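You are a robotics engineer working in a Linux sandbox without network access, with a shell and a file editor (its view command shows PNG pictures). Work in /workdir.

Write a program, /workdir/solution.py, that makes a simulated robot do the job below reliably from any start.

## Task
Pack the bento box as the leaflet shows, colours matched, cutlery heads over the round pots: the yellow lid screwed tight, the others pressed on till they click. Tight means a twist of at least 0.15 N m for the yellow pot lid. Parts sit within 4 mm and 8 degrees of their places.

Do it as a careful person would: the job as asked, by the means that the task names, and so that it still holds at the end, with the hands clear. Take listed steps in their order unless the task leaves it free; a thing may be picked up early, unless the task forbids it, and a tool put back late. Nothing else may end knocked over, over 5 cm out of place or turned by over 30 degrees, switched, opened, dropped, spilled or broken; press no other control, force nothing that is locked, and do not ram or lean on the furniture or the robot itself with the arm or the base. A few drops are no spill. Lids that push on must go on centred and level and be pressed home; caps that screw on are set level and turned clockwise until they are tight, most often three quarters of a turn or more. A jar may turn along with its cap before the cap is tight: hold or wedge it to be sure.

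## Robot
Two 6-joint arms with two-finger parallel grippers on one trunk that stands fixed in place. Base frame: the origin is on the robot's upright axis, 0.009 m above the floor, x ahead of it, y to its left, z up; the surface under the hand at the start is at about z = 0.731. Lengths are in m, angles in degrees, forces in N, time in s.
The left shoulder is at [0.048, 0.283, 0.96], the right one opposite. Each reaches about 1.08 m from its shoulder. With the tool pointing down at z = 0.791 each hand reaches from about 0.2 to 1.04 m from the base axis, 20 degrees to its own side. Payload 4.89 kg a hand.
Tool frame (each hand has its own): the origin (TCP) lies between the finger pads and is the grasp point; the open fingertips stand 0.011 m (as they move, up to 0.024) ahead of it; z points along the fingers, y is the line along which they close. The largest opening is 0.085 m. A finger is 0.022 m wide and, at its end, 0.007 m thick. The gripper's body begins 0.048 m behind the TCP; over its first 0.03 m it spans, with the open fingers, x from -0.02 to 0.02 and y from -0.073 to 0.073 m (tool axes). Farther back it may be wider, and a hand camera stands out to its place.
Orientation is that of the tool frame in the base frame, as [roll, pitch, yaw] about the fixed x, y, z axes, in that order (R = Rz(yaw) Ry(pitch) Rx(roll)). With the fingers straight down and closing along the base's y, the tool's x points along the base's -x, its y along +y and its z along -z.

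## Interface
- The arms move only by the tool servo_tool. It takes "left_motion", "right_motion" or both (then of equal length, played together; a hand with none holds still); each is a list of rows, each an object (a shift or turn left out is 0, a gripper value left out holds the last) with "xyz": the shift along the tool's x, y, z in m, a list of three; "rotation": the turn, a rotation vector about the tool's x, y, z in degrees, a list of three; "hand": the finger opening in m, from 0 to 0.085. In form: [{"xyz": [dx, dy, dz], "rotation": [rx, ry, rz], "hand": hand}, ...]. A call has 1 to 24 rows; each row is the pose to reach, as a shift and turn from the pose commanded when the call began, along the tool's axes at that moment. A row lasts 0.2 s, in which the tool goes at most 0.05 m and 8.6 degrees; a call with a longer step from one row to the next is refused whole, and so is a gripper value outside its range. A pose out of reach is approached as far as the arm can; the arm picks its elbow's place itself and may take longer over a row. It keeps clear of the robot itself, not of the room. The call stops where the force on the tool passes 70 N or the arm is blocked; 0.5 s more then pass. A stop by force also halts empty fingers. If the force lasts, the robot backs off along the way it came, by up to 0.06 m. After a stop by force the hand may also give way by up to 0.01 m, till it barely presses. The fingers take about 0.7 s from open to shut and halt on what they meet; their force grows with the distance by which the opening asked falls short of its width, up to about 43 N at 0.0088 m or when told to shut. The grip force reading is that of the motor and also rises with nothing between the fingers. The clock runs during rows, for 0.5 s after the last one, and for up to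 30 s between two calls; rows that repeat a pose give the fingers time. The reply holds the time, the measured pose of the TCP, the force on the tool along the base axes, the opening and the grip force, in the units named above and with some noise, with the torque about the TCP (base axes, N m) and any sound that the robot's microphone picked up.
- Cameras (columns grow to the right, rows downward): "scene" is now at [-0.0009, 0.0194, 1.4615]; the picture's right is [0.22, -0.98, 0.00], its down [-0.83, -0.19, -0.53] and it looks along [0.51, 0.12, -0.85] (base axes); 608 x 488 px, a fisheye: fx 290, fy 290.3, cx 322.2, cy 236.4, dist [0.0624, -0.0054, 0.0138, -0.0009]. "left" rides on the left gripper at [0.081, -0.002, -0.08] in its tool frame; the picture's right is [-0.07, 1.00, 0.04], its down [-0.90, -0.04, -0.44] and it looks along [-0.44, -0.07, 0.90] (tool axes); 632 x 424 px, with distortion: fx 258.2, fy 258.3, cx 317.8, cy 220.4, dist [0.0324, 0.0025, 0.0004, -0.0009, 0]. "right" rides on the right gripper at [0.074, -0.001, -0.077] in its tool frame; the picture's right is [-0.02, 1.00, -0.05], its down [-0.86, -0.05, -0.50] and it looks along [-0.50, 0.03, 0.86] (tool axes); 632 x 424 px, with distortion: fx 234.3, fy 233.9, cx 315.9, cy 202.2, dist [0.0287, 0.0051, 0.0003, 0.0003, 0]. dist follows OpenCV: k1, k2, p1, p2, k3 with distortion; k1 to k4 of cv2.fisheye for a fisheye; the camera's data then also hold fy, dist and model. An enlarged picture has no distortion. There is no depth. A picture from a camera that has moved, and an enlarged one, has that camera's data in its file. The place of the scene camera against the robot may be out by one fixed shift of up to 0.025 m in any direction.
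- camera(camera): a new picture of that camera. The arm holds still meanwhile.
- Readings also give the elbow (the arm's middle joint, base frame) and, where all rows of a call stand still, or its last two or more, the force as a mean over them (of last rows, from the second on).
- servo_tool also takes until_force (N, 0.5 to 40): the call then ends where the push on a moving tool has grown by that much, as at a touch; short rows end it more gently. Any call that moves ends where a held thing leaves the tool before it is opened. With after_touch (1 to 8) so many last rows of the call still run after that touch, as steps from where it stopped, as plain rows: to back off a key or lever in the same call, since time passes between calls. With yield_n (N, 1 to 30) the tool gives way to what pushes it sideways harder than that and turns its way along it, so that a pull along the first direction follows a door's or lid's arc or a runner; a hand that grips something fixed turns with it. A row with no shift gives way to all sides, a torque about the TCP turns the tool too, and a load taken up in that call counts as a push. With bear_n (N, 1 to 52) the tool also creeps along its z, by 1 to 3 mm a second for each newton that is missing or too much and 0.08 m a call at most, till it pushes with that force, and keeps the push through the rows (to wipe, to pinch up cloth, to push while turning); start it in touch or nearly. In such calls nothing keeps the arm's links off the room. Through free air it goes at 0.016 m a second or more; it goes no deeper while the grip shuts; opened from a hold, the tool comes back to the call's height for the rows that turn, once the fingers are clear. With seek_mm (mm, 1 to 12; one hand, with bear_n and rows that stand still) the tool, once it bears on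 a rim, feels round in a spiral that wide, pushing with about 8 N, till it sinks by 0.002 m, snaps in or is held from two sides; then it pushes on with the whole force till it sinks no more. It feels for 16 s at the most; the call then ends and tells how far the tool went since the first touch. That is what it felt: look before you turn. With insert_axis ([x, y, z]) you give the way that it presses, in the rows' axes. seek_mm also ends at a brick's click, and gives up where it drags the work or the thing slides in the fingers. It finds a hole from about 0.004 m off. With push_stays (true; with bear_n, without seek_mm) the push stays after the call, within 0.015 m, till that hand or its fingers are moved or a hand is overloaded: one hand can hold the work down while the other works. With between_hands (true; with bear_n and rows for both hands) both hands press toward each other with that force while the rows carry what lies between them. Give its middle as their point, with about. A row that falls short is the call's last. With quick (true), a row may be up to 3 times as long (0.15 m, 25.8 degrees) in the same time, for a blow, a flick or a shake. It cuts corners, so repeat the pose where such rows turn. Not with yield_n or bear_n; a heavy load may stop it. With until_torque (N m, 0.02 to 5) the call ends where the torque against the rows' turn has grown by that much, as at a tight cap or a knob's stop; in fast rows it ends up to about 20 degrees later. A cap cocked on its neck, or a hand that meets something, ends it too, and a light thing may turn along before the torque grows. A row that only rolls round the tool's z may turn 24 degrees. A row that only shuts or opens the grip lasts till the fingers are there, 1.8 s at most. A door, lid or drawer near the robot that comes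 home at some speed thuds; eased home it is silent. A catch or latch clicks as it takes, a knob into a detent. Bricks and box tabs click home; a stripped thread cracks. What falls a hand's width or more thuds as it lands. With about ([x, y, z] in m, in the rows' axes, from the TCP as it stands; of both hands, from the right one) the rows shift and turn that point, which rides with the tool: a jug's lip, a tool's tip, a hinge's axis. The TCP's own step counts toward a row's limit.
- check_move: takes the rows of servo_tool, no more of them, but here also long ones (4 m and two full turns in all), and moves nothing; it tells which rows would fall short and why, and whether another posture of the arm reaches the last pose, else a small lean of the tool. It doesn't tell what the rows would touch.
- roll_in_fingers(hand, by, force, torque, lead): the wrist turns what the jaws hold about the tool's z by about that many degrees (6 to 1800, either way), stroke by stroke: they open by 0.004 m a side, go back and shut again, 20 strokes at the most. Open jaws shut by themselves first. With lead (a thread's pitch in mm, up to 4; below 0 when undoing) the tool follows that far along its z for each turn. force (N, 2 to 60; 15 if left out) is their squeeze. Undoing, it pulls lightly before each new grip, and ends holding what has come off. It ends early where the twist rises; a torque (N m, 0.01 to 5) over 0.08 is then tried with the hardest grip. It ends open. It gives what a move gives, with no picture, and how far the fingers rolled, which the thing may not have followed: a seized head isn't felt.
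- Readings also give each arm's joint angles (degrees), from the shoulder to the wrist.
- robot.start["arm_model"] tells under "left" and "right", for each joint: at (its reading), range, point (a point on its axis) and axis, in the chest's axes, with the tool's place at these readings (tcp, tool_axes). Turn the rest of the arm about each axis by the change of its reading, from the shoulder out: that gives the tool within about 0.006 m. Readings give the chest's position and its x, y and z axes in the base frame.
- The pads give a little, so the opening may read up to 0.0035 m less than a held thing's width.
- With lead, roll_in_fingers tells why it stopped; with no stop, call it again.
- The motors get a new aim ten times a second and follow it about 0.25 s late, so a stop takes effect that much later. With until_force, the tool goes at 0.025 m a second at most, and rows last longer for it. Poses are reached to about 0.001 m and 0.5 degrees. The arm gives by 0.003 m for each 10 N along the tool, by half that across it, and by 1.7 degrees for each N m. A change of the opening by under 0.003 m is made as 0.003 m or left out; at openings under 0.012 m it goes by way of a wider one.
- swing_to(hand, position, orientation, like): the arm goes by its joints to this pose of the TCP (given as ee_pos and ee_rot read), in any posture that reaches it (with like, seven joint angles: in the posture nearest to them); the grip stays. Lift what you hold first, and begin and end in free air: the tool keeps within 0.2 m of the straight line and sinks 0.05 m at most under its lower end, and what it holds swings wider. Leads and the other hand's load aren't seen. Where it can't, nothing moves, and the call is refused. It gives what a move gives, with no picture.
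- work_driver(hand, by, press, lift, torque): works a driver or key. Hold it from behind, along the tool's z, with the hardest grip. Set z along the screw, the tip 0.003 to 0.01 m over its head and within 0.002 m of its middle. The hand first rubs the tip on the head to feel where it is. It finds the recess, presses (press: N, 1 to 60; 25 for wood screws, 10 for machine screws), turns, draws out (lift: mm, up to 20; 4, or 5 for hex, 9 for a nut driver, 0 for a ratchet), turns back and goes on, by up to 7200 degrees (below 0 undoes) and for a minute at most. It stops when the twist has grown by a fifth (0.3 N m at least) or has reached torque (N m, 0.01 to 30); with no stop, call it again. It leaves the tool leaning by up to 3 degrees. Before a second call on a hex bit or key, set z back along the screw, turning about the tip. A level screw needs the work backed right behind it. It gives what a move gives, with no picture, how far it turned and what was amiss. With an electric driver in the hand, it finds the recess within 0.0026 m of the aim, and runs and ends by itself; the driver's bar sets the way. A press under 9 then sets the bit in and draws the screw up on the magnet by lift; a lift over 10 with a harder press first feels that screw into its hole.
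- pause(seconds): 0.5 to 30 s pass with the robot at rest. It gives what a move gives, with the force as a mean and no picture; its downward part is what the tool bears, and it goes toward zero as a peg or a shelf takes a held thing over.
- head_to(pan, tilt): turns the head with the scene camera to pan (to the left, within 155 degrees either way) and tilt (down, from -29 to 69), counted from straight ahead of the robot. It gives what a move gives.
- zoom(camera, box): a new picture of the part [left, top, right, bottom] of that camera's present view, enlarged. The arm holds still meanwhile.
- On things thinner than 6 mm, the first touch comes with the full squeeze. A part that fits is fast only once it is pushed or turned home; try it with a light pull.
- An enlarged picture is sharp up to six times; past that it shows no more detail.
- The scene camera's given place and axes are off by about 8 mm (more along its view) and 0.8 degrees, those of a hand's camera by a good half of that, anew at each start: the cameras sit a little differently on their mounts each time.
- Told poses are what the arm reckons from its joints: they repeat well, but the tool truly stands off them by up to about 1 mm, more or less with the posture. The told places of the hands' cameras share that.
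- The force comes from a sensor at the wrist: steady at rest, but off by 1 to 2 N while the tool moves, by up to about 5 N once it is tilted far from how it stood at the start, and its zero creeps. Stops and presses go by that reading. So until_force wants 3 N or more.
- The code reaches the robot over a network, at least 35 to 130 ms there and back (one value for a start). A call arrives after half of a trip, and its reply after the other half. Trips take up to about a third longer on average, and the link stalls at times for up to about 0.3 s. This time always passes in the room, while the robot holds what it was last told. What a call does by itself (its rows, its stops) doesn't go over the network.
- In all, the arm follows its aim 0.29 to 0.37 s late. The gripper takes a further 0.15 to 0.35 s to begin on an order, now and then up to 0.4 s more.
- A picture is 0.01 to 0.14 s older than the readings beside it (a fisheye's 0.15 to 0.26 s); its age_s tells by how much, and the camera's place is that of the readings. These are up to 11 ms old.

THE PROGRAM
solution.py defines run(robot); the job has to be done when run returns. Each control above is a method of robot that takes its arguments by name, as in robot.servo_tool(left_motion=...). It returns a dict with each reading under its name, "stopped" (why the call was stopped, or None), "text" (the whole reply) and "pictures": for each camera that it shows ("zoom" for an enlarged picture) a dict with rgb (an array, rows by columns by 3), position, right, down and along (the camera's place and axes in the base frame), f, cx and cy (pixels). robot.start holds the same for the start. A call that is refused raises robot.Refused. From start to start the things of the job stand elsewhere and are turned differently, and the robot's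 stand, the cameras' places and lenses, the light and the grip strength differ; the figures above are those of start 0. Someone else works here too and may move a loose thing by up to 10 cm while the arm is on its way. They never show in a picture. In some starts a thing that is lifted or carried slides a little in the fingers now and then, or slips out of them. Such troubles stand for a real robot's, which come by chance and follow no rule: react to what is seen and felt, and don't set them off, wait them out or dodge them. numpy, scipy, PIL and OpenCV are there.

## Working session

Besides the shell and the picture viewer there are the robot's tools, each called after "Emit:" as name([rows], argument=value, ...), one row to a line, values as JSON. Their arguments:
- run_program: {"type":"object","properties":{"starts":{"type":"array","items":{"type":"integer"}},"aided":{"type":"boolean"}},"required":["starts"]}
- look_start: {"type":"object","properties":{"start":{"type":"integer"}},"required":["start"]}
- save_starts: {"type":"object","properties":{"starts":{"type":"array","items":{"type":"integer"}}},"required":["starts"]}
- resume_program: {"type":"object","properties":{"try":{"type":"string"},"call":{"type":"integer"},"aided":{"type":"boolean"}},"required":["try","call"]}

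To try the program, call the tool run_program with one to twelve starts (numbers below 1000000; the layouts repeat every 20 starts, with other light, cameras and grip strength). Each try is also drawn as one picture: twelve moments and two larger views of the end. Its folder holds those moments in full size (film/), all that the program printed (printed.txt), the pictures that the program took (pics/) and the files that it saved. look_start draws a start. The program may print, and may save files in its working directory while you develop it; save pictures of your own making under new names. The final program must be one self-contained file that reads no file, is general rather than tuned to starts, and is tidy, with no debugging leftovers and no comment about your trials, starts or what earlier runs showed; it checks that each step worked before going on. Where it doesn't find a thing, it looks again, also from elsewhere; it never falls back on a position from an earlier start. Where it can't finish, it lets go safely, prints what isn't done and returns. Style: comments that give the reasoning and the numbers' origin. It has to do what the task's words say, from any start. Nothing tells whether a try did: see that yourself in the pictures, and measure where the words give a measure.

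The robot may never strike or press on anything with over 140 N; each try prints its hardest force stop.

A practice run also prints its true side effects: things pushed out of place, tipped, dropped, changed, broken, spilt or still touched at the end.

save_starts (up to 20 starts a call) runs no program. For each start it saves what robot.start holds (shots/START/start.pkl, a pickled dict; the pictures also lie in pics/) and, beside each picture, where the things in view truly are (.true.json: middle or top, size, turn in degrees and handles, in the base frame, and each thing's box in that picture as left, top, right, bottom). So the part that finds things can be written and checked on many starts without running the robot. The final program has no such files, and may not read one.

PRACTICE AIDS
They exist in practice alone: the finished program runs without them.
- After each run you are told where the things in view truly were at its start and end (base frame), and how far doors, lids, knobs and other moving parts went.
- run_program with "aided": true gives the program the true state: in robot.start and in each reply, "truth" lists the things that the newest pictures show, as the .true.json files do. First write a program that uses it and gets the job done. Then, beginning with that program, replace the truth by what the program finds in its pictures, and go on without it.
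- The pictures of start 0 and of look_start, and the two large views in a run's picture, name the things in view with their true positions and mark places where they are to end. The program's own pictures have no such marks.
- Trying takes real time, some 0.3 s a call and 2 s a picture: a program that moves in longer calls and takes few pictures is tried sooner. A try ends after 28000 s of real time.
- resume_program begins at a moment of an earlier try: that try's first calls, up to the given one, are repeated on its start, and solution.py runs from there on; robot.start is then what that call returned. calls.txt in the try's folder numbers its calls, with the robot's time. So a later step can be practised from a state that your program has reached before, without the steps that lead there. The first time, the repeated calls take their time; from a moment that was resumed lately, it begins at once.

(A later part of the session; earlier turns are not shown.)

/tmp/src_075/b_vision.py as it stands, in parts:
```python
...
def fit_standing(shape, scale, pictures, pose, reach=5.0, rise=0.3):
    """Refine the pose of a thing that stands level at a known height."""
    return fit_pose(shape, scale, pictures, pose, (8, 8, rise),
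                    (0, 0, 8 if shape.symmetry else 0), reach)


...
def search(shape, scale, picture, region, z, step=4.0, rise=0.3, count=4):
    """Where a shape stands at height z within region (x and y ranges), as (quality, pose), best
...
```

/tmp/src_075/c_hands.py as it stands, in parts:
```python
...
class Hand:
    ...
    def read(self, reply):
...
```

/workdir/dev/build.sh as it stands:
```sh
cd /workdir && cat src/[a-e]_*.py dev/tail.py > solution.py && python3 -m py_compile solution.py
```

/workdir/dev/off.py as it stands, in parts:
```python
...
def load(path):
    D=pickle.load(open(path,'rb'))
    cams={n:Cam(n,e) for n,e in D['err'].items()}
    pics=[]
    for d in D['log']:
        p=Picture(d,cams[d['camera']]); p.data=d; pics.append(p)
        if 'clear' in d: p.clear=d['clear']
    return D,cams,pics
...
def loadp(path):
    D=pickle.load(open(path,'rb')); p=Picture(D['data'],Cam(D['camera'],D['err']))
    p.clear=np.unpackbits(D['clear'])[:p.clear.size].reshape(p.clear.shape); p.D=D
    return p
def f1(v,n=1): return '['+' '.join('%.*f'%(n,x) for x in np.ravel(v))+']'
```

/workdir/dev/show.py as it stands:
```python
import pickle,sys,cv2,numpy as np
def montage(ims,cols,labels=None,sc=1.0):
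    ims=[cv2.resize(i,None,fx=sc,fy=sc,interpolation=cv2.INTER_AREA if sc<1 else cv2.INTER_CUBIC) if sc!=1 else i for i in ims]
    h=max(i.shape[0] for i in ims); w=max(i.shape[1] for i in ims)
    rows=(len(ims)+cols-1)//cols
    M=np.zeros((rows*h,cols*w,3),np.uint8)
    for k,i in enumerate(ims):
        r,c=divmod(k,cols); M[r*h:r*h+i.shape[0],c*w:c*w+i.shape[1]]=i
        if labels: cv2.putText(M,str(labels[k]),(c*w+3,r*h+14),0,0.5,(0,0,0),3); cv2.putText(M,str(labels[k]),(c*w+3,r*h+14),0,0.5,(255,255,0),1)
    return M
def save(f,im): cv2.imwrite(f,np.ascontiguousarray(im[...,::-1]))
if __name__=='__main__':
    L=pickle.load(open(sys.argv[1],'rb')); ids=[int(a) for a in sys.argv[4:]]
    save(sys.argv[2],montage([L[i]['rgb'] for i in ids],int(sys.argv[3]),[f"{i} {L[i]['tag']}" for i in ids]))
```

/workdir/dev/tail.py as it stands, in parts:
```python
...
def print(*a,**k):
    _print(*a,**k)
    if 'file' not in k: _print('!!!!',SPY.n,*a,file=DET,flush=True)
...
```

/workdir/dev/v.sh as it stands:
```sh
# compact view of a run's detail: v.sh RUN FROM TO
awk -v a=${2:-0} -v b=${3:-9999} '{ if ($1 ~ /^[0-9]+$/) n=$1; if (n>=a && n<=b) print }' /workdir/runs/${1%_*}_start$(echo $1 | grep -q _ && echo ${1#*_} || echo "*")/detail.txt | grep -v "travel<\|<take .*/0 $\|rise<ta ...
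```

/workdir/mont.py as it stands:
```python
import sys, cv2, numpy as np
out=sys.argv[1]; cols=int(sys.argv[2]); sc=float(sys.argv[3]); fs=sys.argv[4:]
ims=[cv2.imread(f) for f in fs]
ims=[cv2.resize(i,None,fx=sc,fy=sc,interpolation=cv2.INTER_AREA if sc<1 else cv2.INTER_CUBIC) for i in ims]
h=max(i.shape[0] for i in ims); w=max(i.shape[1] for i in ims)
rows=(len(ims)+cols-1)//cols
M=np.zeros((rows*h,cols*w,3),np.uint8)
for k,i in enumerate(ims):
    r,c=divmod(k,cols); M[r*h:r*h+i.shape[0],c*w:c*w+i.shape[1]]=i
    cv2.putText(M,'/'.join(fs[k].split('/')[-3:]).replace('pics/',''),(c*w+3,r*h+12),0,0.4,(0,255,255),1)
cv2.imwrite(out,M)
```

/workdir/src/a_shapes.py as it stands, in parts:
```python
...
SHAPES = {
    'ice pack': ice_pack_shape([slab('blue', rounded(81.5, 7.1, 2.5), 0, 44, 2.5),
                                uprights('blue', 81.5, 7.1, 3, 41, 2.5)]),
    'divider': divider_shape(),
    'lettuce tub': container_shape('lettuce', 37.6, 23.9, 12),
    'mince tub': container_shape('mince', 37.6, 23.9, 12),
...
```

View /tmp/m.png

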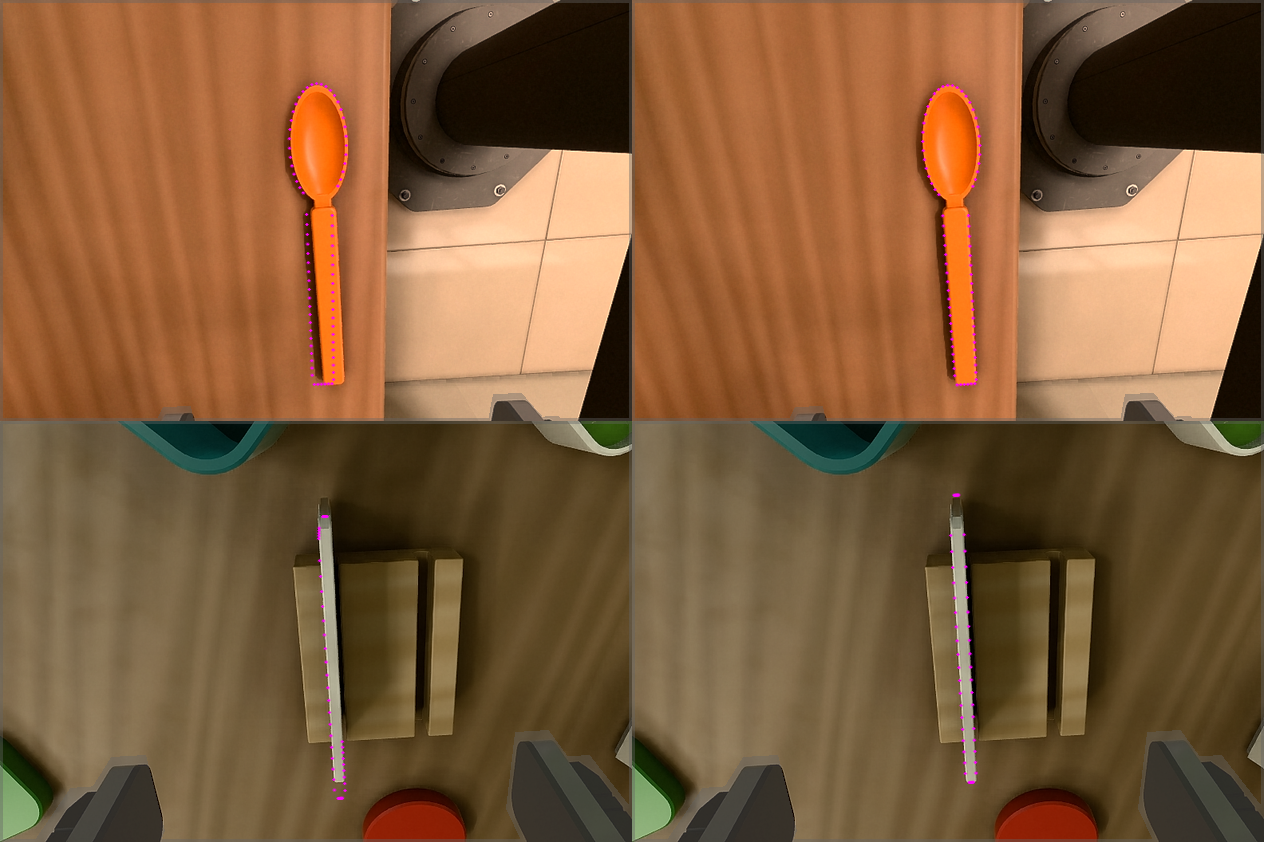

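```bash
cd /workdir && W=150 sh dev/v.sh 075_219 134 200 | grep -vE "move<lower|relax" | cut -c1-140; grep -h "fit take" runs/0[67]*_start*/detail.txt | awk '{s=$0; sub(/.* d \[/,"",s); sub(/\].*/,"",s); split(s,a," "); if (a[3]>2.0||a[3]<-2.0) print}' | head -30
```

```text
134 r feel<set_down<lower 24 p [558.3 21.2 830.1] [-179.9 -0.1 -116.6] F [-0.1 0.1 0.7] T [-0.10 0.04 0.00] w 3.9/41 stopped in row 24 
136 r feel<set_down<lower 24 p [559.0 20.9 798.0] [179.6 0.0 -116.0] F [0.1 0.4 -0.1] T [-0.08 0.03 -0.01] w 3.9/41 
137 r feel<set_down<lower 8 p [559.2 20.9 787.6] [179.6 0.0 -116.0] F [0.1 0.2 0.3] T [-0.02 0.03 0.01] w 3.9/41 stopped in row 8 (
== lower divider False off [-0.5 -0.5 3.8] [-0.3 -0.0 -0.5]
138 r move<set_in<bring_in 14 p [558.3 20.0 882.8] [-179.9 0.2 -116.5] F [0.0 0.6 -1.1] T [-0.09 0.00 -0.02] w 3.9/41 
 140 fit find_box box 1.00 d [2.4 -0.2 0.0] [0.0 0.0 0.0] at [531.4 -33.8 736.8] -116.5
 140 fit remeasure ribs 0.87 d [0.2 0.0 0.0] [0.0 0.0 -0.2] at [531.6 -33.6 740.8] -26.5
 141 fit held divider 0.83 d [0.1 -0.2 0.1] [0.1 0.0 0.0] at [493.7 -42.5 832.3] -116.4
 141 fit held divider 0.83 d [0.1 -0.2 0.2] [0.1 0.0 0.0] at [493.7 -42.6 832.4] -116.4
 141 fit held divider 0.67 d [0.1 -0.2 -10.2] [-0.1 -0.0 -0.1] at [493.7 -42.6 817.0] -116.6
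 141 fit held divider 0.67 d [0.1 -0.1 -5.5] [-0.1 -0.0 -0.1] at [493.7 -42.6 816.7] -116.5
 141 fit held divider 0.67 d [0.1 -0.1 -0.8] [-0.1 -0.0 -0.1] at [493.8 -42.6 816.4] -116.5
 141 fit held divider 0.97 d [4.0 -0.5 6.9] [-0.0 0.1 -0.2] at [491.7 -46.0 835.1] -116.6
 141 fit held divider 0.86 d [-4.2 0.1 -2.8] [0.0 0.5 -0.0] at [498.5 -33.5 825.3] -116.5
 141 fit held divider 0.73 d [-2.9 -0.3 2.2] [-0.1 -0.0 -0.2] at [492.3 -45.2 830.4] -116.7
== held divider seen [0.1 0.3 -0.1] tilt 0.0
142 r move<set_in<bring_in 6 p [557.5 18.4 882.5] [179.8 0.0 -116.5] F [-0.1 0.0 -1.0] T [-0.03 -0.02 -0.01] w 3.9/41 
143 r feel<lower 5 p [557.4 18.3 862.6] [179.9 0.0 -116.5] F [-0.1 0.5 -0.1] T [-0.07 -0.01 0.00] w 3.9/41 
144 r feel<set_down<lower 24 p [557.7 18.6 827.9] [179.9 0.0 -116.5] F [0.8 2.3 2.0] T [-0.14 -0.01 0.02] w 3.9/42 
145 r feel<set_down<lower 24 p [557.7 18.8 789.9] [179.8 0.0 -116.5] F [0.1 0.6 -0.5] T [-0.09 0.01 -0.01] w 3.9/41 
146 r feel<set_down<lower 3 p [557.6 18.4 787.8] [179.8 0.0 -116.5] F [-0.3 0.5 0.9] T [-0.17 0.02 -0.02] w 3.9/41 stopped in row 3 (
== lower divider False off [0.2 -0.0 3.6] [-0.0 -0.0 0.0]
147 r move<set_in<bring_in 14 p [557.3 18.6 882.9] [179.8 0.0 -116.5] F [0.0 0.3 -0.8] T [-0.05 0.02 -0.01] w 3.9/41 
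 149 fit find_box box 1.00 d [1.7 0.2 0.1] [0.0 0.0 -0.0] at [530.8 -35.3 736.8] -116.5
 149 fit remeasure ribs 0.83 d [-0.1 0.0 0.0] [0.0 0.0 0.1] at [531.0 -35.2 740.8] -26.5
 150 fit held divider 0.84 d [-0.4 0.2 0.2] [0.1 0.0 -0.0] at [493.2 -44.5 831.6] -116.4
 150 fit held divider 0.84 d [0.1 0.3 0.8] [0.1 -0.0 -0.0] at [493.1 -45.0 832.1] -116.5
 150 fit held divider 0.67 d [0.1 0.3 -7.9] [-0.1 -0.0 -0.1] at [493.0 -45.0 818.5] -116.6
 150 fit held divider 0.67 d [0.1 0.4 -3.1] [-0.1 -0.0 -0.1] at [493.1 -45.0 818.3] -116.6
 150 fit held divider 0.67 d [0.1 0.4 1.6] [-0.1 -0.0 -0.1] at [493.1 -45.0 818.0] -116.6
 150 fit held divider 1.00 d [3.6 0.1 7.2] [-0.0 0.0 -0.2] at [491.3 -48.0 834.5] -116.6
 150 fit held divider 0.88 d [-4.6 0.7 -2.6] [0.1 0.4 -0.1] at [498.1 -35.6 824.8] -116.5
 150 fit held divider 1.00 d [-2.4 0.1 7.1] [-0.0 0.0 -0.2] at [491.3 -48.0 834.5] -116.7
== held divider seen [-0.4 -0.2 -0.2] tilt 0.1
151 r move<set_in<bring_in 6 p [556.2 16.5 882.5] [179.9 0.0 -116.5] F [0.0 0.0 -0.7] T [-0.01 0.00 -0.02] w 3.9/41 
152 r feel<lower 5 p [556.7 16.8 862.6] [179.8 0.0 -116.5] F [-0.2 0.1 -0.5] T [-0.02 -0.02 -0.01] w 3.9/41 
153 r feel<set_down<lower 24 p [557.0 17.1 827.8] [179.9 0.0 -116.5] F [1.0 1.7 1.8] T [-0.04 0.02 0.00] w 3.9/41 
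154 r feel<set_down<lower 24 p [556.9 16.6 789.9] [179.8 0.0 -116.5] F [-0.2 0.2 -0.1] T [-0.02 -0.02 0.00] w 3.9/41 
155 r feel<set_down<lower 3 p [556.5 16.6 787.7] [179.8 0.0 -116.5] F [-0.2 0.2 0.0] T [-0.01 -0.04 0.00] w 3.9/41 stopped in row 3 (
== lower divider False off [0.2 0.2 3.7] [0.1 -0.1 0.0]
156 r move<set_in<bring_in 14 p [556.7 16.4 882.5] [179.4 -0.1 -116.5] F [-0.2 0.1 -0.7] T [-0.02 -0.03 -0.03] w 3.9/40 
157 r fingers<grips<set_aside<bring_in 2 p [556.7 16.4 882.3] [179.4 -0.1 -116.5] F [0.2 0.3 -0.9] T [-0.04 0.03 -0.03] w 3.9/41 
159 r move<put_down<set_aside 2 p [602.1 -227.5 883.8] [-179.9 -0.1 105.2] F [0.1 0.2 0.0] T [-0.03 0.01 0.00] w 3.9/41 
160 r feel<lower 6 p [602.1 -227.6 860.4] [-179.9 -0.1 105.2] F [0.4 0.4 -0.2] T [-0.05 0.05 0.00] w 3.9/40 
161 r feel<set_down<lower 24 p [601.9 -227.6 825.4] [-179.9 -0.1 105.2] F [0.2 0.4 -0.2] T [-0.06 0.02 0.00] w 3.9/41 
162 r feel<set_down<lower 24 p [601.9 -227.5 789.8] [-179.9 -0.1 105.2] F [-0.1 0.3 0.1] T [-0.03 -0.01 0.00] w 3.9/40 
163 r feel<set_down<lower 4 p [602.1 -227.5 788.9] [-179.9 -0.1 105.2] F [0.1 0.4 0.2] T [-0.07 0.00 0.01] w 3.9/41 stopped in row 3 (
== lower divider True off [0.0 0.7 0.0] [0.1 0.1 -0.2]
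164 r fingers<let_go<set_aside<bring_in 2 p [602.1 -227.5 788.9] [-179.9 -0.1 105.2] F [0.0 0.3 0.3] T [-0.05 0.00 0.00] w 14.0/0 
165 r move<withdraw<let_go 5 p [602.0 -227.5 803.8] [180.0 -0.1 105.2] F [-0.1 0.2 -1.1] T [-0.03 -0.01 -0.02] w 14.0/0 
166 r move<rise<withdraw 5 p [601.6 -227.4 853.0] [180.0 -0.1 105.2] F [0.1 0.4 -0.8] T [-0.04 0.00 -0.03] w 14.0/0 
!!!! 166 the divider does not go in; trying again
167 r move<withdraw 5 p [601.3 -227.6 868.1] [-179.9 -0.1 105.2] F [0.0 0.5 -0.9] T [-0.06 0.01 -0.03] w 14.0/0 
168 r move<rise<withdraw 2 p [601.2 -227.5 877.4] [-179.9 -0.1 105.2] F [0.0 0.3 -1.2] T [-0.05 0.00 -0.01] w 14.0/0 
 170 search divider [0.88 0.84 0.76 0.38 0.35] [601.6 -226.4 738.4] 105.1
 172 search divider [0.75 0.75 0.75 0.74 0.51] [601.8 -226.3 738.5] 105.1
== approach divider [601.7 -226.0 738.3] 105.0 merit 8.3 room 16.5
 175 fit take divider 1.00 d [-1.8 0.2 0.0] [0.0 0.0 0.1] at [602.0 -227.8 738.3] 105.1
 172 fit take divider 0.88 d [0.0 -0.1 0.0] [0.0 0.0 -0.0] at [602.1 -227.8 738.3] 105.1
177 r fingers<grips<take 2 p [602.9 -227.7 789.1] [180.0 -0.1 105.3] F [-0.5 0.4 0.1] T [-0.06 -0.08 0.00] w 3.9/40 
178 r move<rise<lift 5 p [602.2 -227.3 808.8] [180.0 -0.1 105.3] F [-0.2 0.4 -1.0] T [-0.05 -0.03 -0.02] w 3.9/41 
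179 r move<lift<bring_in 7 p [601.8 -227.4 882.0] [180.0 -0.1 105.3] F [-0.3 0.3 -1.0] T [-0.05 -0.05 -0.02] w 3.9/40 
 181 fit find_box box 1.00 d [2.2 -0.0 0.1] [0.0 0.0 -0.0] at [529.8 -37.3 736.9] -116.5
 181 fit remeasure ribs 0.83 d [-0.2 0.0 0.0] [0.0 0.0 -0.3] at [529.8 -37.1 740.8] -26.8
 182 fit held divider 0.84 d [-0.7 -0.0 0.3] [0.1 0.0 0.1] at [492.3 -45.6 831.1] -116.6
 182 fit held divider 0.84 d [0.1 0.1 1.1] [0.1 0.0 0.0] at [492.1 -46.4 831.9] -116.7
 182 fit held divider 0.67 d [0.1 0.1 -6.3] [-0.1 -0.0 -0.1] at [492.1 -46.5 819.4] -116.8
 182 fit held divider 0.67 d [0.1 0.1 -1.6] [-0.1 -0.0 -0.1] at [492.2 -46.5 819.2] -116.7
 182 fit held divider 0.67 d [0.0 0.1 3.1] [-0.1 -0.0 -0.0] at [492.2 -46.5 818.9] -116.7
 182 fit held divider 1.00 d [3.2 -0.2 7.2] [0.0 0.1 -0.1] at [490.5 -49.0 834.0] -116.8
 182 fit held divider 0.88 d [-4.5 0.4 -2.2] [0.0 0.5 -0.0] at [497.1 -37.1 824.5] -116.7
 182 fit held divider 0.70 d [-3.7 -0.0 2.9] [-0.0 -0.1 -0.1] at [491.0 -48.4 829.7] -116.8
== held divider seen [0.1 -0.0 -1.1] tilt 0.4
183 r move<set_in<bring_in 6 p [556.9 16.1 882.6] [-179.7 -0.1 -116.7] F [-0.4 0.1 -0.7] T [-0.02 -0.07 -0.03] w 3.9/41 
184 r feel<lower 5 p [557.1 16.1 863.2] [-179.7 -0.1 -116.7] F [-0.1 0.2 0.1] T [-0.03 0.00 -0.01] w 3.9/41 
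185 r feel<set_down<lower 24 p [556.6 15.8 829.6] [-179.8 0.0 -116.7] F [-0.4 0.0 -0.2] T [-0.06 -0.06 -0.01] w 3.9/40 stopped in row 24 
187 r feel<set_down<lower 24 p [556.9 16.1 798.3] [179.7 -0.1 -116.2] F [0.1 0.6 -0.2] T [-0.08 0.01 0.00] w 3.9/41 
188 r feel<set_down<lower 8 p [557.0 16.1 788.1] [179.7 -0.1 -116.2] F [-0.8 0.4 0.9] T [-0.11 -0.06 -0.02] w 3.9/40 stopped in row 8 (
== lower divider True off [-0.5 -0.6 3.5] [-0.2 0.1 -0.4]
 189 fit <genexpr> box 1.00 d [-0.0 -0.3 0.4] [0.0 0.0 -0.0] at [529.5 -37.2 737.1] -116.5
190 r fingers<let_go<bring_in 2 p [557.0 16.2 788.1] [179.7 -0.1 -116.2] F [-0.4 0.6 -0.2] T [-0.08 -0.07 -0.01] w 14.0/0 
191 r move<withdraw<let_go 5 p [556.7 15.4 802.6] [179.7 -0.1 -116.2] F [-0.2 0.4 -1.2] T [-0.06 -0.04 -0.02] w 14.0/0 
192 r move<rise<withdraw 5 p [556.8 15.6 853.0] [179.7 -0.1 -116.2] F [-0.2 0.6 -0.9] T [-0.09 -0.04 -0.03] w 14.0/0 
 195 fit find_box box 1.00 d [0.6 0.1 0.1] [0.0 0.0 -0.0] at [529.7 -37.9 736.8] -116.5
196 r move<inspect 5 p [574.9 53.8 882.2] [-179.8 0.1 -116.6] F [-0.2 0.4 -0.9] T [-0.06 -0.04 -0.01] w 85.0/0 
 197 fit inspect divider 1.00 d [1.9 0.1 0.0] [0.0 0.0 0.3] at [555.3 13.4 740.8] -116.3
==== state 197 left [['lettuce tub', 'mince tub', 'salsa pot', 'dressing pot']] cpu 49
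 199 search salsa pot [0.90 0.90 0.90 0.26 0.10 0.08] [429.9 -586.9 736.6] -0.0
    367 fit take brown lid 0.95 d [-1.6 0.1 -2.2] [0.0 0.0 -0.0] at [455.4 -159.8 746.1] 169.7
    247 fit take red lid 0.97 d [1.9 -0.1 -2.7] [0.0 0.0 0.0] at [400.6 -303.7 745.4] -0.0
    115 fit take divider 1.00 d [1.3 0.1 -5.5] [0.0 0.0 0.0] at [652.9 -120.7 742.0] 74.8
    85 fit take divider 1.00 d [1.6 0.3 -6.1] [0.0 0.0 -0.0] at [506.5 226.2 730.3] 10.7
    244 fit take yellow lid 1.00 d [1.4 0.1 -2.2] [0.0 0.0 0.0] at [589.7 -351.6 729.0] -0.0
    598 fit take fork 0.90 d [-0.2 -0.2 -2.1] [0.0 0.0 0.0] at [418.8 380.2 741.3] -179.8
    84 fit take divider 1.00 d [1.3 0.2 -5.4] [0.0 0.0 0.0] at [368.7 -160.5 740.6] 88.4
    112 fit take divider 0.84 d [-1.1 -0.1 -2.6] [0.0 0.0 -0.0] at [602.1 -228.1 740.5] 105.3
    344 fit take red lid 0.82 d [0.4 -1.7 -2.2] [0.0 0.0 0.0] at [455.9 -110.0 739.4] -0.0
    448 fit take green lid 0.71 d [-3.0 0.4 2.9] [0.0 0.0 -0.7] at [695.2 -76.0 768.8] 81.2
    562 fit take green lid 0.68 d [-1.8 -0.0 2.6] [0.0 0.0 -0.1] at [694.9 -76.7 770.0] 81.0
    574 fit take green lid 0.72 d [2.4 -0.2 3.0] [0.0 0.0 0.0] at [695.2 -76.4 770.4] 80.5
    585 fit take green lid 0.75 d [-2.3 -0.0 2.9] [0.0 0.0 0.1] at [694.8 -76.8 770.3] 81.3
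    111 fit take divider 1.00 d [1.5 0.1 -6.6] [0.0 0.0 0.0] at [653.9 -121.0 741.9] 74.7
    318 fit take red lid 0.99 d [1.8 0.1 -2.4] [0.0 0.0 0.0] at [469.3 24.4 740.8] -0.0
    87 fit take divider 1.00 d [1.3 0.3 -6.7] [0.0 0.0 -0.0] at [506.6 225.8 729.5] 10.6
    274 fit take green lid 0.52 d [-1.5 -0.3 4.3] [0.0 0.0 -3.3] at [536.0 56.7 781.2] 71.8
    135 fit take divider 1.00 d [1.2 -0.2 -5.7] [0.0 0.0 -0.0] at [653.4 -120.7 742.7] 74.9
    269 fit take yellow lid 1.00 d [1.4 -0.1 -2.1] [0.0 0.0 0.0] at [626.2 -410.6 741.1] -0.0
    85 fit take divider 1.00 d [1.7 -0.1 -6.6] [0.0 0.0 -0.0] at [506.6 226.6 730.5] 10.6
    245 fit take red lid 0.99 d [1.5 -0.1 -2.2] [0.0 0.0 0.0] at [366.8 -344.4 729.7] -0.0
    350 fit take brown lid 0.90 d [1.7 -0.2 -2.5] [0.0 0.0 -0.1] at [515.8 -301.0 729.4] 39.6
    121 fit take divider 0.87 d [-4.5 -0.0 -4.0] [0.0 0.0 0.2] at [601.5 -228.1 738.3] 105.4
    264 fit take red lid 0.96 d [1.8 -0.3 -2.4] [0.0 0.0 0.0] at [692.8 -204.7 741.4] -0.0
```

```bash
cd /workdir && python3 - <<'E'
import glob,re,numpy as np
A=[]
for d in sorted(glob.glob('/workdir/runs/0[5-9]*_start*')):
    try: L=open(d+'/detail.txt').read()
    except Exception: continue
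    for m in re.finditer(r' (\d+) fit take divider (\S+) d \[(.*?)\].*\n +(\d+) fit take divider (\S+) d \[(.*?)\].*? at \[(.*?)\]',L):
        lo=re.search(r'== lower divider (\S+) off \[(.*?)\]',L[m.end():]); ins=re.search(r'fit inspect divider (\S+) d \[(.*?)\]',L[m.end():])
        dz=float(m[6].split()[2]); A.append(dz)
        if abs(dz)>1.9 or (lo and lo[1]=='False') or abs(float(m[3].split()[0]))>2: print(d[14:],m[1],m[2],m[3],'|',m[5],m[6],'at',m[7],'| lower',lo and lo.groups(),'| insp',ins and ins.groups())
print(len(A),np.percentile(A,(10,25,50,75,90)))
E
```

```text
058_start158 88 0.76 -0.1 0.4 0.0 | 0.99 1.2 -0.2 -6.6 at 368.7 -159.5 739.3 | lower ('True', '-0.8 0.2 -0.4') | insp ('1.00', '-1.2 -0.3 0.0')
061_start173 118 0.92 -0.3 0.1 0.0 | 1.00 1.3 0.1 -5.5 at 652.9 -120.7 742.0 | lower ('True', '0.3 -0.1 0.3') | insp ('0.92', '-0.9 -0.0 0.0')
061_start174 88 0.81 -0.4 -0.3 0.0 | 1.00 1.6 0.3 -6.1 at 506.5 226.2 730.3 | lower ('True', '-0.2 -0.3 0.8') | insp ('1.00', '-0.1 -0.1 0.0')
064_start178 87 0.84 -0.1 -0.2 0.0 | 1.00 1.3 0.2 -5.4 at 368.7 -160.5 740.6 | lower ('True', '-0.3 0.5 -0.3') | insp ('1.00', '-1.0 0.4 0.0')
064_start179 115 0.71 -1.3 0.2 0.0 | 0.84 -1.1 -0.1 -2.6 at 602.1 -228.1 740.5 | lower ('True', '-0.2 -0.4 -0.6') | insp ('1.00', '1.6 -0.1 0.0')
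064_start193 114 0.77 -0.2 -0.1 0.0 | 1.00 1.5 0.1 -6.6 at 653.9 -121.0 741.9 | lower ('True', '-0.2 -0.1 1.1') | insp ('0.99', '0.2 0.4 0.0')
064_start194 90 0.81 -0.1 -0.1 0.0 | 1.00 1.3 0.3 -6.7 at 506.6 225.8 729.5 | lower ('True', '-0.6 0.0 1.5') | insp ('0.96', '-0.6 0.3 0.0')
075_start213 138 0.86 -0.2 -0.0 0.0 | 1.00 1.2 -0.2 -5.7 at 653.4 -120.7 742.7 | lower ('True', '0.2 0.3 0.4') | insp ('1.00', '-0.2 -0.1 0.0')
075_start214 88 0.85 -0.5 0.2 0.0 | 1.00 1.7 -0.1 -6.6 at 506.6 226.6 730.5 | lower ('True', '0.1 0.1 3.6') | insp ('0.75', '-0.2 -0.0 0.0')
075_start219 124 0.82 -0.1 0.3 0.0 | 0.87 -4.5 -0.0 -4.0 at 601.5 -228.1 738.3 | lower ('False', '-0.5 -0.5 3.8') | insp ('1.00', '1.9 0.1 0.0')
76 [-4.7  -1.6  -1.25 -0.8  -0.5 ]
```

```bash
cd /workdir && python3 - <<'E'
import glob,json
for d in sorted(glob.glob('/workdir/shots/*'),key=lambda s:int(s.split('/')[-1])):
    T={}
    for f in glob.glob(d+'/pics/*.true.json'):
        J=json.load(open(f)); J=J if isinstance(J,list) else J.get('things',J)
        for t in J: T[(t['name'],round(t.get('centre',[0,0,0])[0],3))]=t
    ice=[t['centre'][2] for t in T.values() if t['name']=='ice pack']
    print(d.split('/')[-1],[round(1000*(t['centre'][2]-ice[0]),1) for t in T.values() if t['name']=='divider'],end='; ')
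E
echo; W=150 sh dev/v.sh 075_214 81 104 | grep -vE "move<lower|relax" | cut -c1-140;  python3 mont.py /tmp/m.png 3 0.7 runs/075_start214/dbg/085.jpg runs/075_start214/dbg/088.jpg runs/075_start219/dbg/124.jpg runs/075_start219/dbg/175.jpg runs/075_start213/dbg/135.jpg runs/075_start213/dbg/138.jpg
```

```text
0 [6.0, 6.0]; 1 [5.0, 5.0]; 2 [5.0, 5.0]; 3 [5.0, 5.0]; 4 [6.0, 6.0]; 5 [6.0, 6.0]; 6 [5.0, 5.0]; 7 [6.0, 6.0]; 8 [5.0, 5.0]; 9 [5.0, 5.0]; 60 [6.0, 6.0]; 61 [5.0, 5.0]; 62 [5.0, 5.0]; 63 [5.0, 5.0]; 64 [6.0, 6.0]; 65 [6.0, 6.0]; 66 [5.0, 5.0]; 67 [6.0, 6.0]; 68 [5.0, 5.0]; 69 [5.0, 5.0]; 80 [6.0, 6.0]; 81 [5.0, 5.0]; 82 [5.0, 5.0]; 83 [5.0, 5.0]; 84 [6.0, 6.0]; 85 [6.0, 6.0]; 86 [5.0, 5.0]; 87 [6.0, 6.0]; 88 [5.0, 5.0]; 89 [5.0, 5.0]; 100 [6.0, 6.0]; 101 [5.0, 5.0]; 102 [5.0, 5.0]; 103 [5.0, 5.0]; 104 [6.0, 6.0]; 105 [6.0, 6.0]; 106 [5.0, 5.0]; 107 [6.0, 6.0]; 108 [5.0, 5.0]; 109 [5.0, 5.0]; 120 [6.0, 6.0]; 121 [5.0, 5.0]; 122 [5.0, 5.0]; 123 [5.0, 5.0]; 124 [6.0, 6.0]; 125 [6.0, 6.0]; 126 [5.0, 5.0]; 127 [6.0, 6.0]; 128 [5.0, 5.0]; 129 [5.0, 5.0]; 199 [5.0, 5.0]; 
 83 search divider [0.90 0.90 0.67 0.49 0.40] [505.7 226.6 736.7] 10.5
 85 search divider [0.77 0.77 0.75 0.75 0.64] [505.5 226.3 737.1] 10.6
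== approach divider [505.5 226.3 737.1] 10.6 merit 8.6 room 27.3
 88 fit take divider 0.85 d [-0.5 0.2 0.0] [0.0 0.0 0.0] at [504.9 226.4 737.1] 10.6
 85 fit take divider 1.00 d [1.7 -0.1 -6.6] [0.0 0.0 -0.0] at [506.6 226.6 730.5] 10.6
90 l fingers<grips<take 2 p [506.1 227.0 779.9] [180.0 -0.1 -169.4] F [-0.3 0.6 0.7] T [-0.10 -0.03 0.01] w 3.4/27 
91 l move<rise<lift 5 p [505.9 226.7 800.0] [180.0 -0.1 -169.4] F [-0.2 0.5 0.1] T [-0.06 -0.02 0.00] w 3.4/27 
92 l move<lift<bring_in 7 p [505.6 226.8 870.5] [180.0 -0.1 -169.4] F [-0.2 0.7 0.4] T [-0.12 -0.02 0.01] w 3.4/27 
 94 fit find_box box 1.00 d [0.2 1.0 -0.3] [0.0 0.0 0.1] at [587.4 4.6 731.6] -7.8
 94 fit remeasure ribs 0.81 d [0.6 0.0 0.0] [0.0 0.0 -0.7] at [587.9 5.3 735.7] 81.6
 95 fit held divider 0.71 d [0.3 0.6 0.0] [-0.0 -0.0 0.2] at [572.2 36.1 822.4] -8.0
 95 fit held divider 0.71 d [0.0 0.6 1.0] [-0.0 -0.0 0.2] at [571.9 36.2 823.5] -8.0
 95 fit held divider 0.71 d [0.0 0.7 5.9] [-0.0 -0.0 0.2] at [571.9 36.2 823.4] -8.0
 95 fit held divider 0.71 d [0.1 0.7 10.8] [-0.0 -0.0 0.2] at [571.9 36.2 823.3] -8.0
 95 fit held divider 0.71 d [0.1 0.7 15.7] [-0.0 -0.0 0.2] at [572.0 36.1 823.2] -8.0
 95 fit held divider 0.76 d [1.0 0.6 1.6] [-0.0 0.0 0.2] at [572.9 36.0 820.0] -8.0
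 95 fit held divider 0.75 d [-4.7 0.6 0.6] [-0.0 0.1 0.2] at [573.2 36.0 819.0] -8.0
 95 fit held divider 0.52 d [-2.2 0.6 0.5] [-0.1 -0.0 0.3] at [563.7 37.3 818.9] -7.9
== held divider seen [-1.0 0.6 2.4] tilt 0.2
96 l move<set_in<bring_in 5 p [640.5 -2.9 874.2] [180.0 0.2 171.8] F [-0.9 0.0 0.1] T [0.00 -0.10 0.03] w 3.4/27 
97 l feel<lower 5 p [642.1 -2.8 856.2] [180.0 0.2 171.8] F [-0.3 0.2 0.8] T [-0.02 -0.03 0.01] w 3.4/27 
98 l feel<set_down<lower 24 p [641.8 -3.2 819.7] [180.0 0.2 171.8] F [-0.5 0.0 0.7] T [0.01 -0.06 0.03] w 3.4/27 
99 l feel<set_down<lower 24 p [642.2 -3.5 784.3] [180.0 0.2 171.8] F [-0.3 0.3 0.4] T [-0.03 -0.04 0.04] w 3.4/27 
100 l feel<set_down<lower 3 p [641.3 -3.0 783.9] [-180.0 0.1 171.3] F [0.1 -0.1 1.3] T [0.00 0.00 0.02] w 3.4/27 stopped in row 3 (
== lower divider True off [0.1 0.1 3.6] [0.0 -0.1 0.3]
 101 fit <genexpr> box 1.00 d [0.1 -0.1 -0.3] [0.0 0.0 -0.0] at [587.5 4.5 731.6] -7.9
102 l fingers<let_go<bring_in 2 p [641.3 -3.0 783.9] [-180.0 0.1 171.3] F [-0.2 0.3 0.8] T [-0.04 -0.02 0.02] w 14.1/0 
103 l move<withdraw<let_go 5 p [641.5 -2.7 798.9] [-180.0 0.1 171.3] F [-0.5 0.0 0.3] T [-0.01 -0.06 0.00] w 14.1/0 
104 l move<rise<withdraw 4 p [641.0 -2.8 843.9] [-180.0 0.2 171.3] F [-0.6 0.2 0.4] T [-0.03 -0.08 -0.01] w 14.1/0 
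```

View /tmp/m.png

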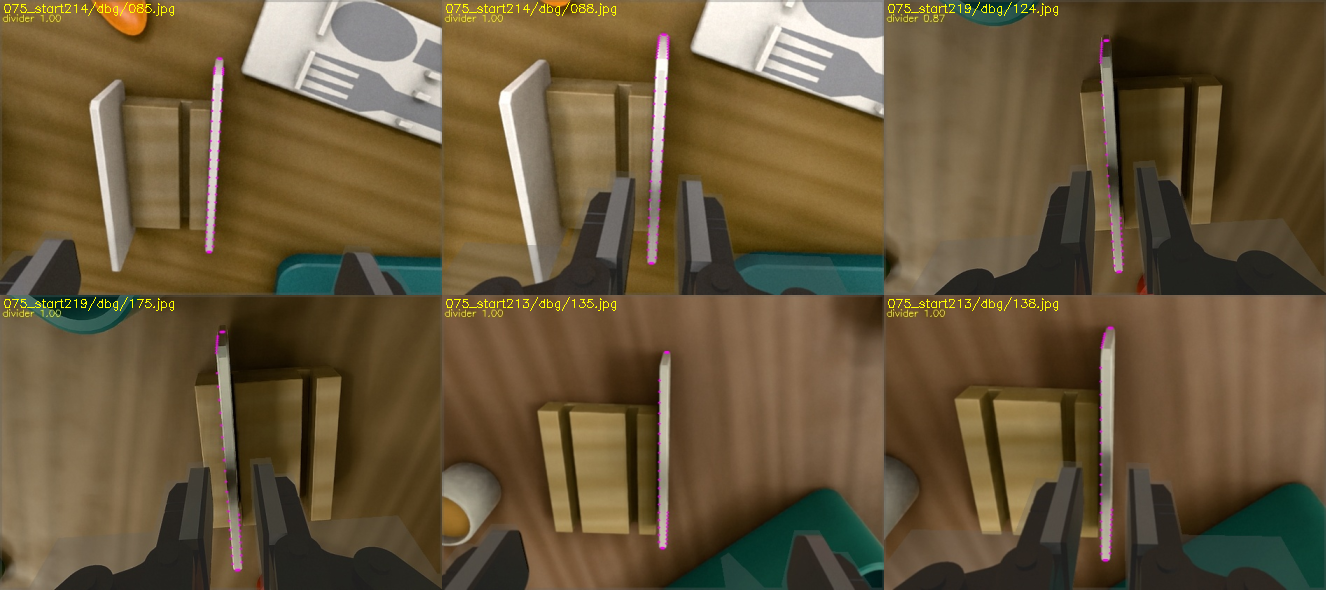

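```bash
cd /workdir && cat > dev/lev2.py <<'E'
exec(open('/workdir/dev/off.py').read())
import re,os
from multiprocessing import Pool
cv2.setNumThreads(1)
def job(d):
    try: L=open(d+'/detail.txt').read()
    except Exception: return []
    out=[]
    for m in re.finditer(r' (\d+) fit take ([a-z ]+) (\S+) d .*? at \[(.*?)\] (\S+)\n +(\d+) fit take',L):
        try: lo,hi=(loadp(f'{d}/dbg/{int(m[k]):03d}.pkl') for k in (1,6))
        except Exception: continue
        s=lo.D['fits'][0][1]; seen=lo.D['fits'][0][2]; r=[]
        for reach in (5.0,3.0):
            lv,su=fit_standing(SHAPES[m[2]],s,[hi,lo],seen,reach,5); r+=[1000*(lv-seen)[2,3],su]
        out.append((d[14:],m[1],m[2],r))
    return out
R=sum(Pool(2).map(job,sorted(glob.glob('/workdir/runs/0[5-9]*_start*'))),[])
print(len(R))
for r in R:
    if max(abs(r[3][0]),abs(r[3][2]))>2.9: print(*r[:3],f1(r[3],2))
E
OMP_NUM_THREADS=1 python3 dev/lev2.py
```

```text
616
058_start158 88 divider [-6.62 0.99 -6.62 0.99]
061_start173 118 divider [-5.47 1.00 -5.47 1.00]
061_start174 88 divider [-6.07 1.00 -6.07 1.00]
064_start178 87 divider [-5.35 1.00 -5.35 1.00]
064_start189 577 green lid [2.97 0.72 2.94 0.72]
064_start189 588 green lid [2.87 0.75 2.95 0.75]
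064_start193 114 divider [-6.56 1.00 -6.56 1.00]
064_start194 90 divider [-6.67 1.00 2.60 0.89]
073_start180 552 spoon [-4.82 0.82 -4.81 0.81]
074_start180 277 green lid [4.30 0.52 4.32 0.52]
075_start213 138 divider [-5.67 1.00 -5.67 1.00]
075_start214 88 divider [-6.59 1.00 -6.59 1.00]
075_start219 124 divider [-4.01 0.87 -0.29 0.77]
```

```bash
cd /workdir && sh dev/build.sh && rm -rf /tmp/src_077 && cp -r src /tmp/src_077 && awk 'length>100' src/*.py; ls dev/setup_only 2>/dev/null
```

```text
(no output)
```

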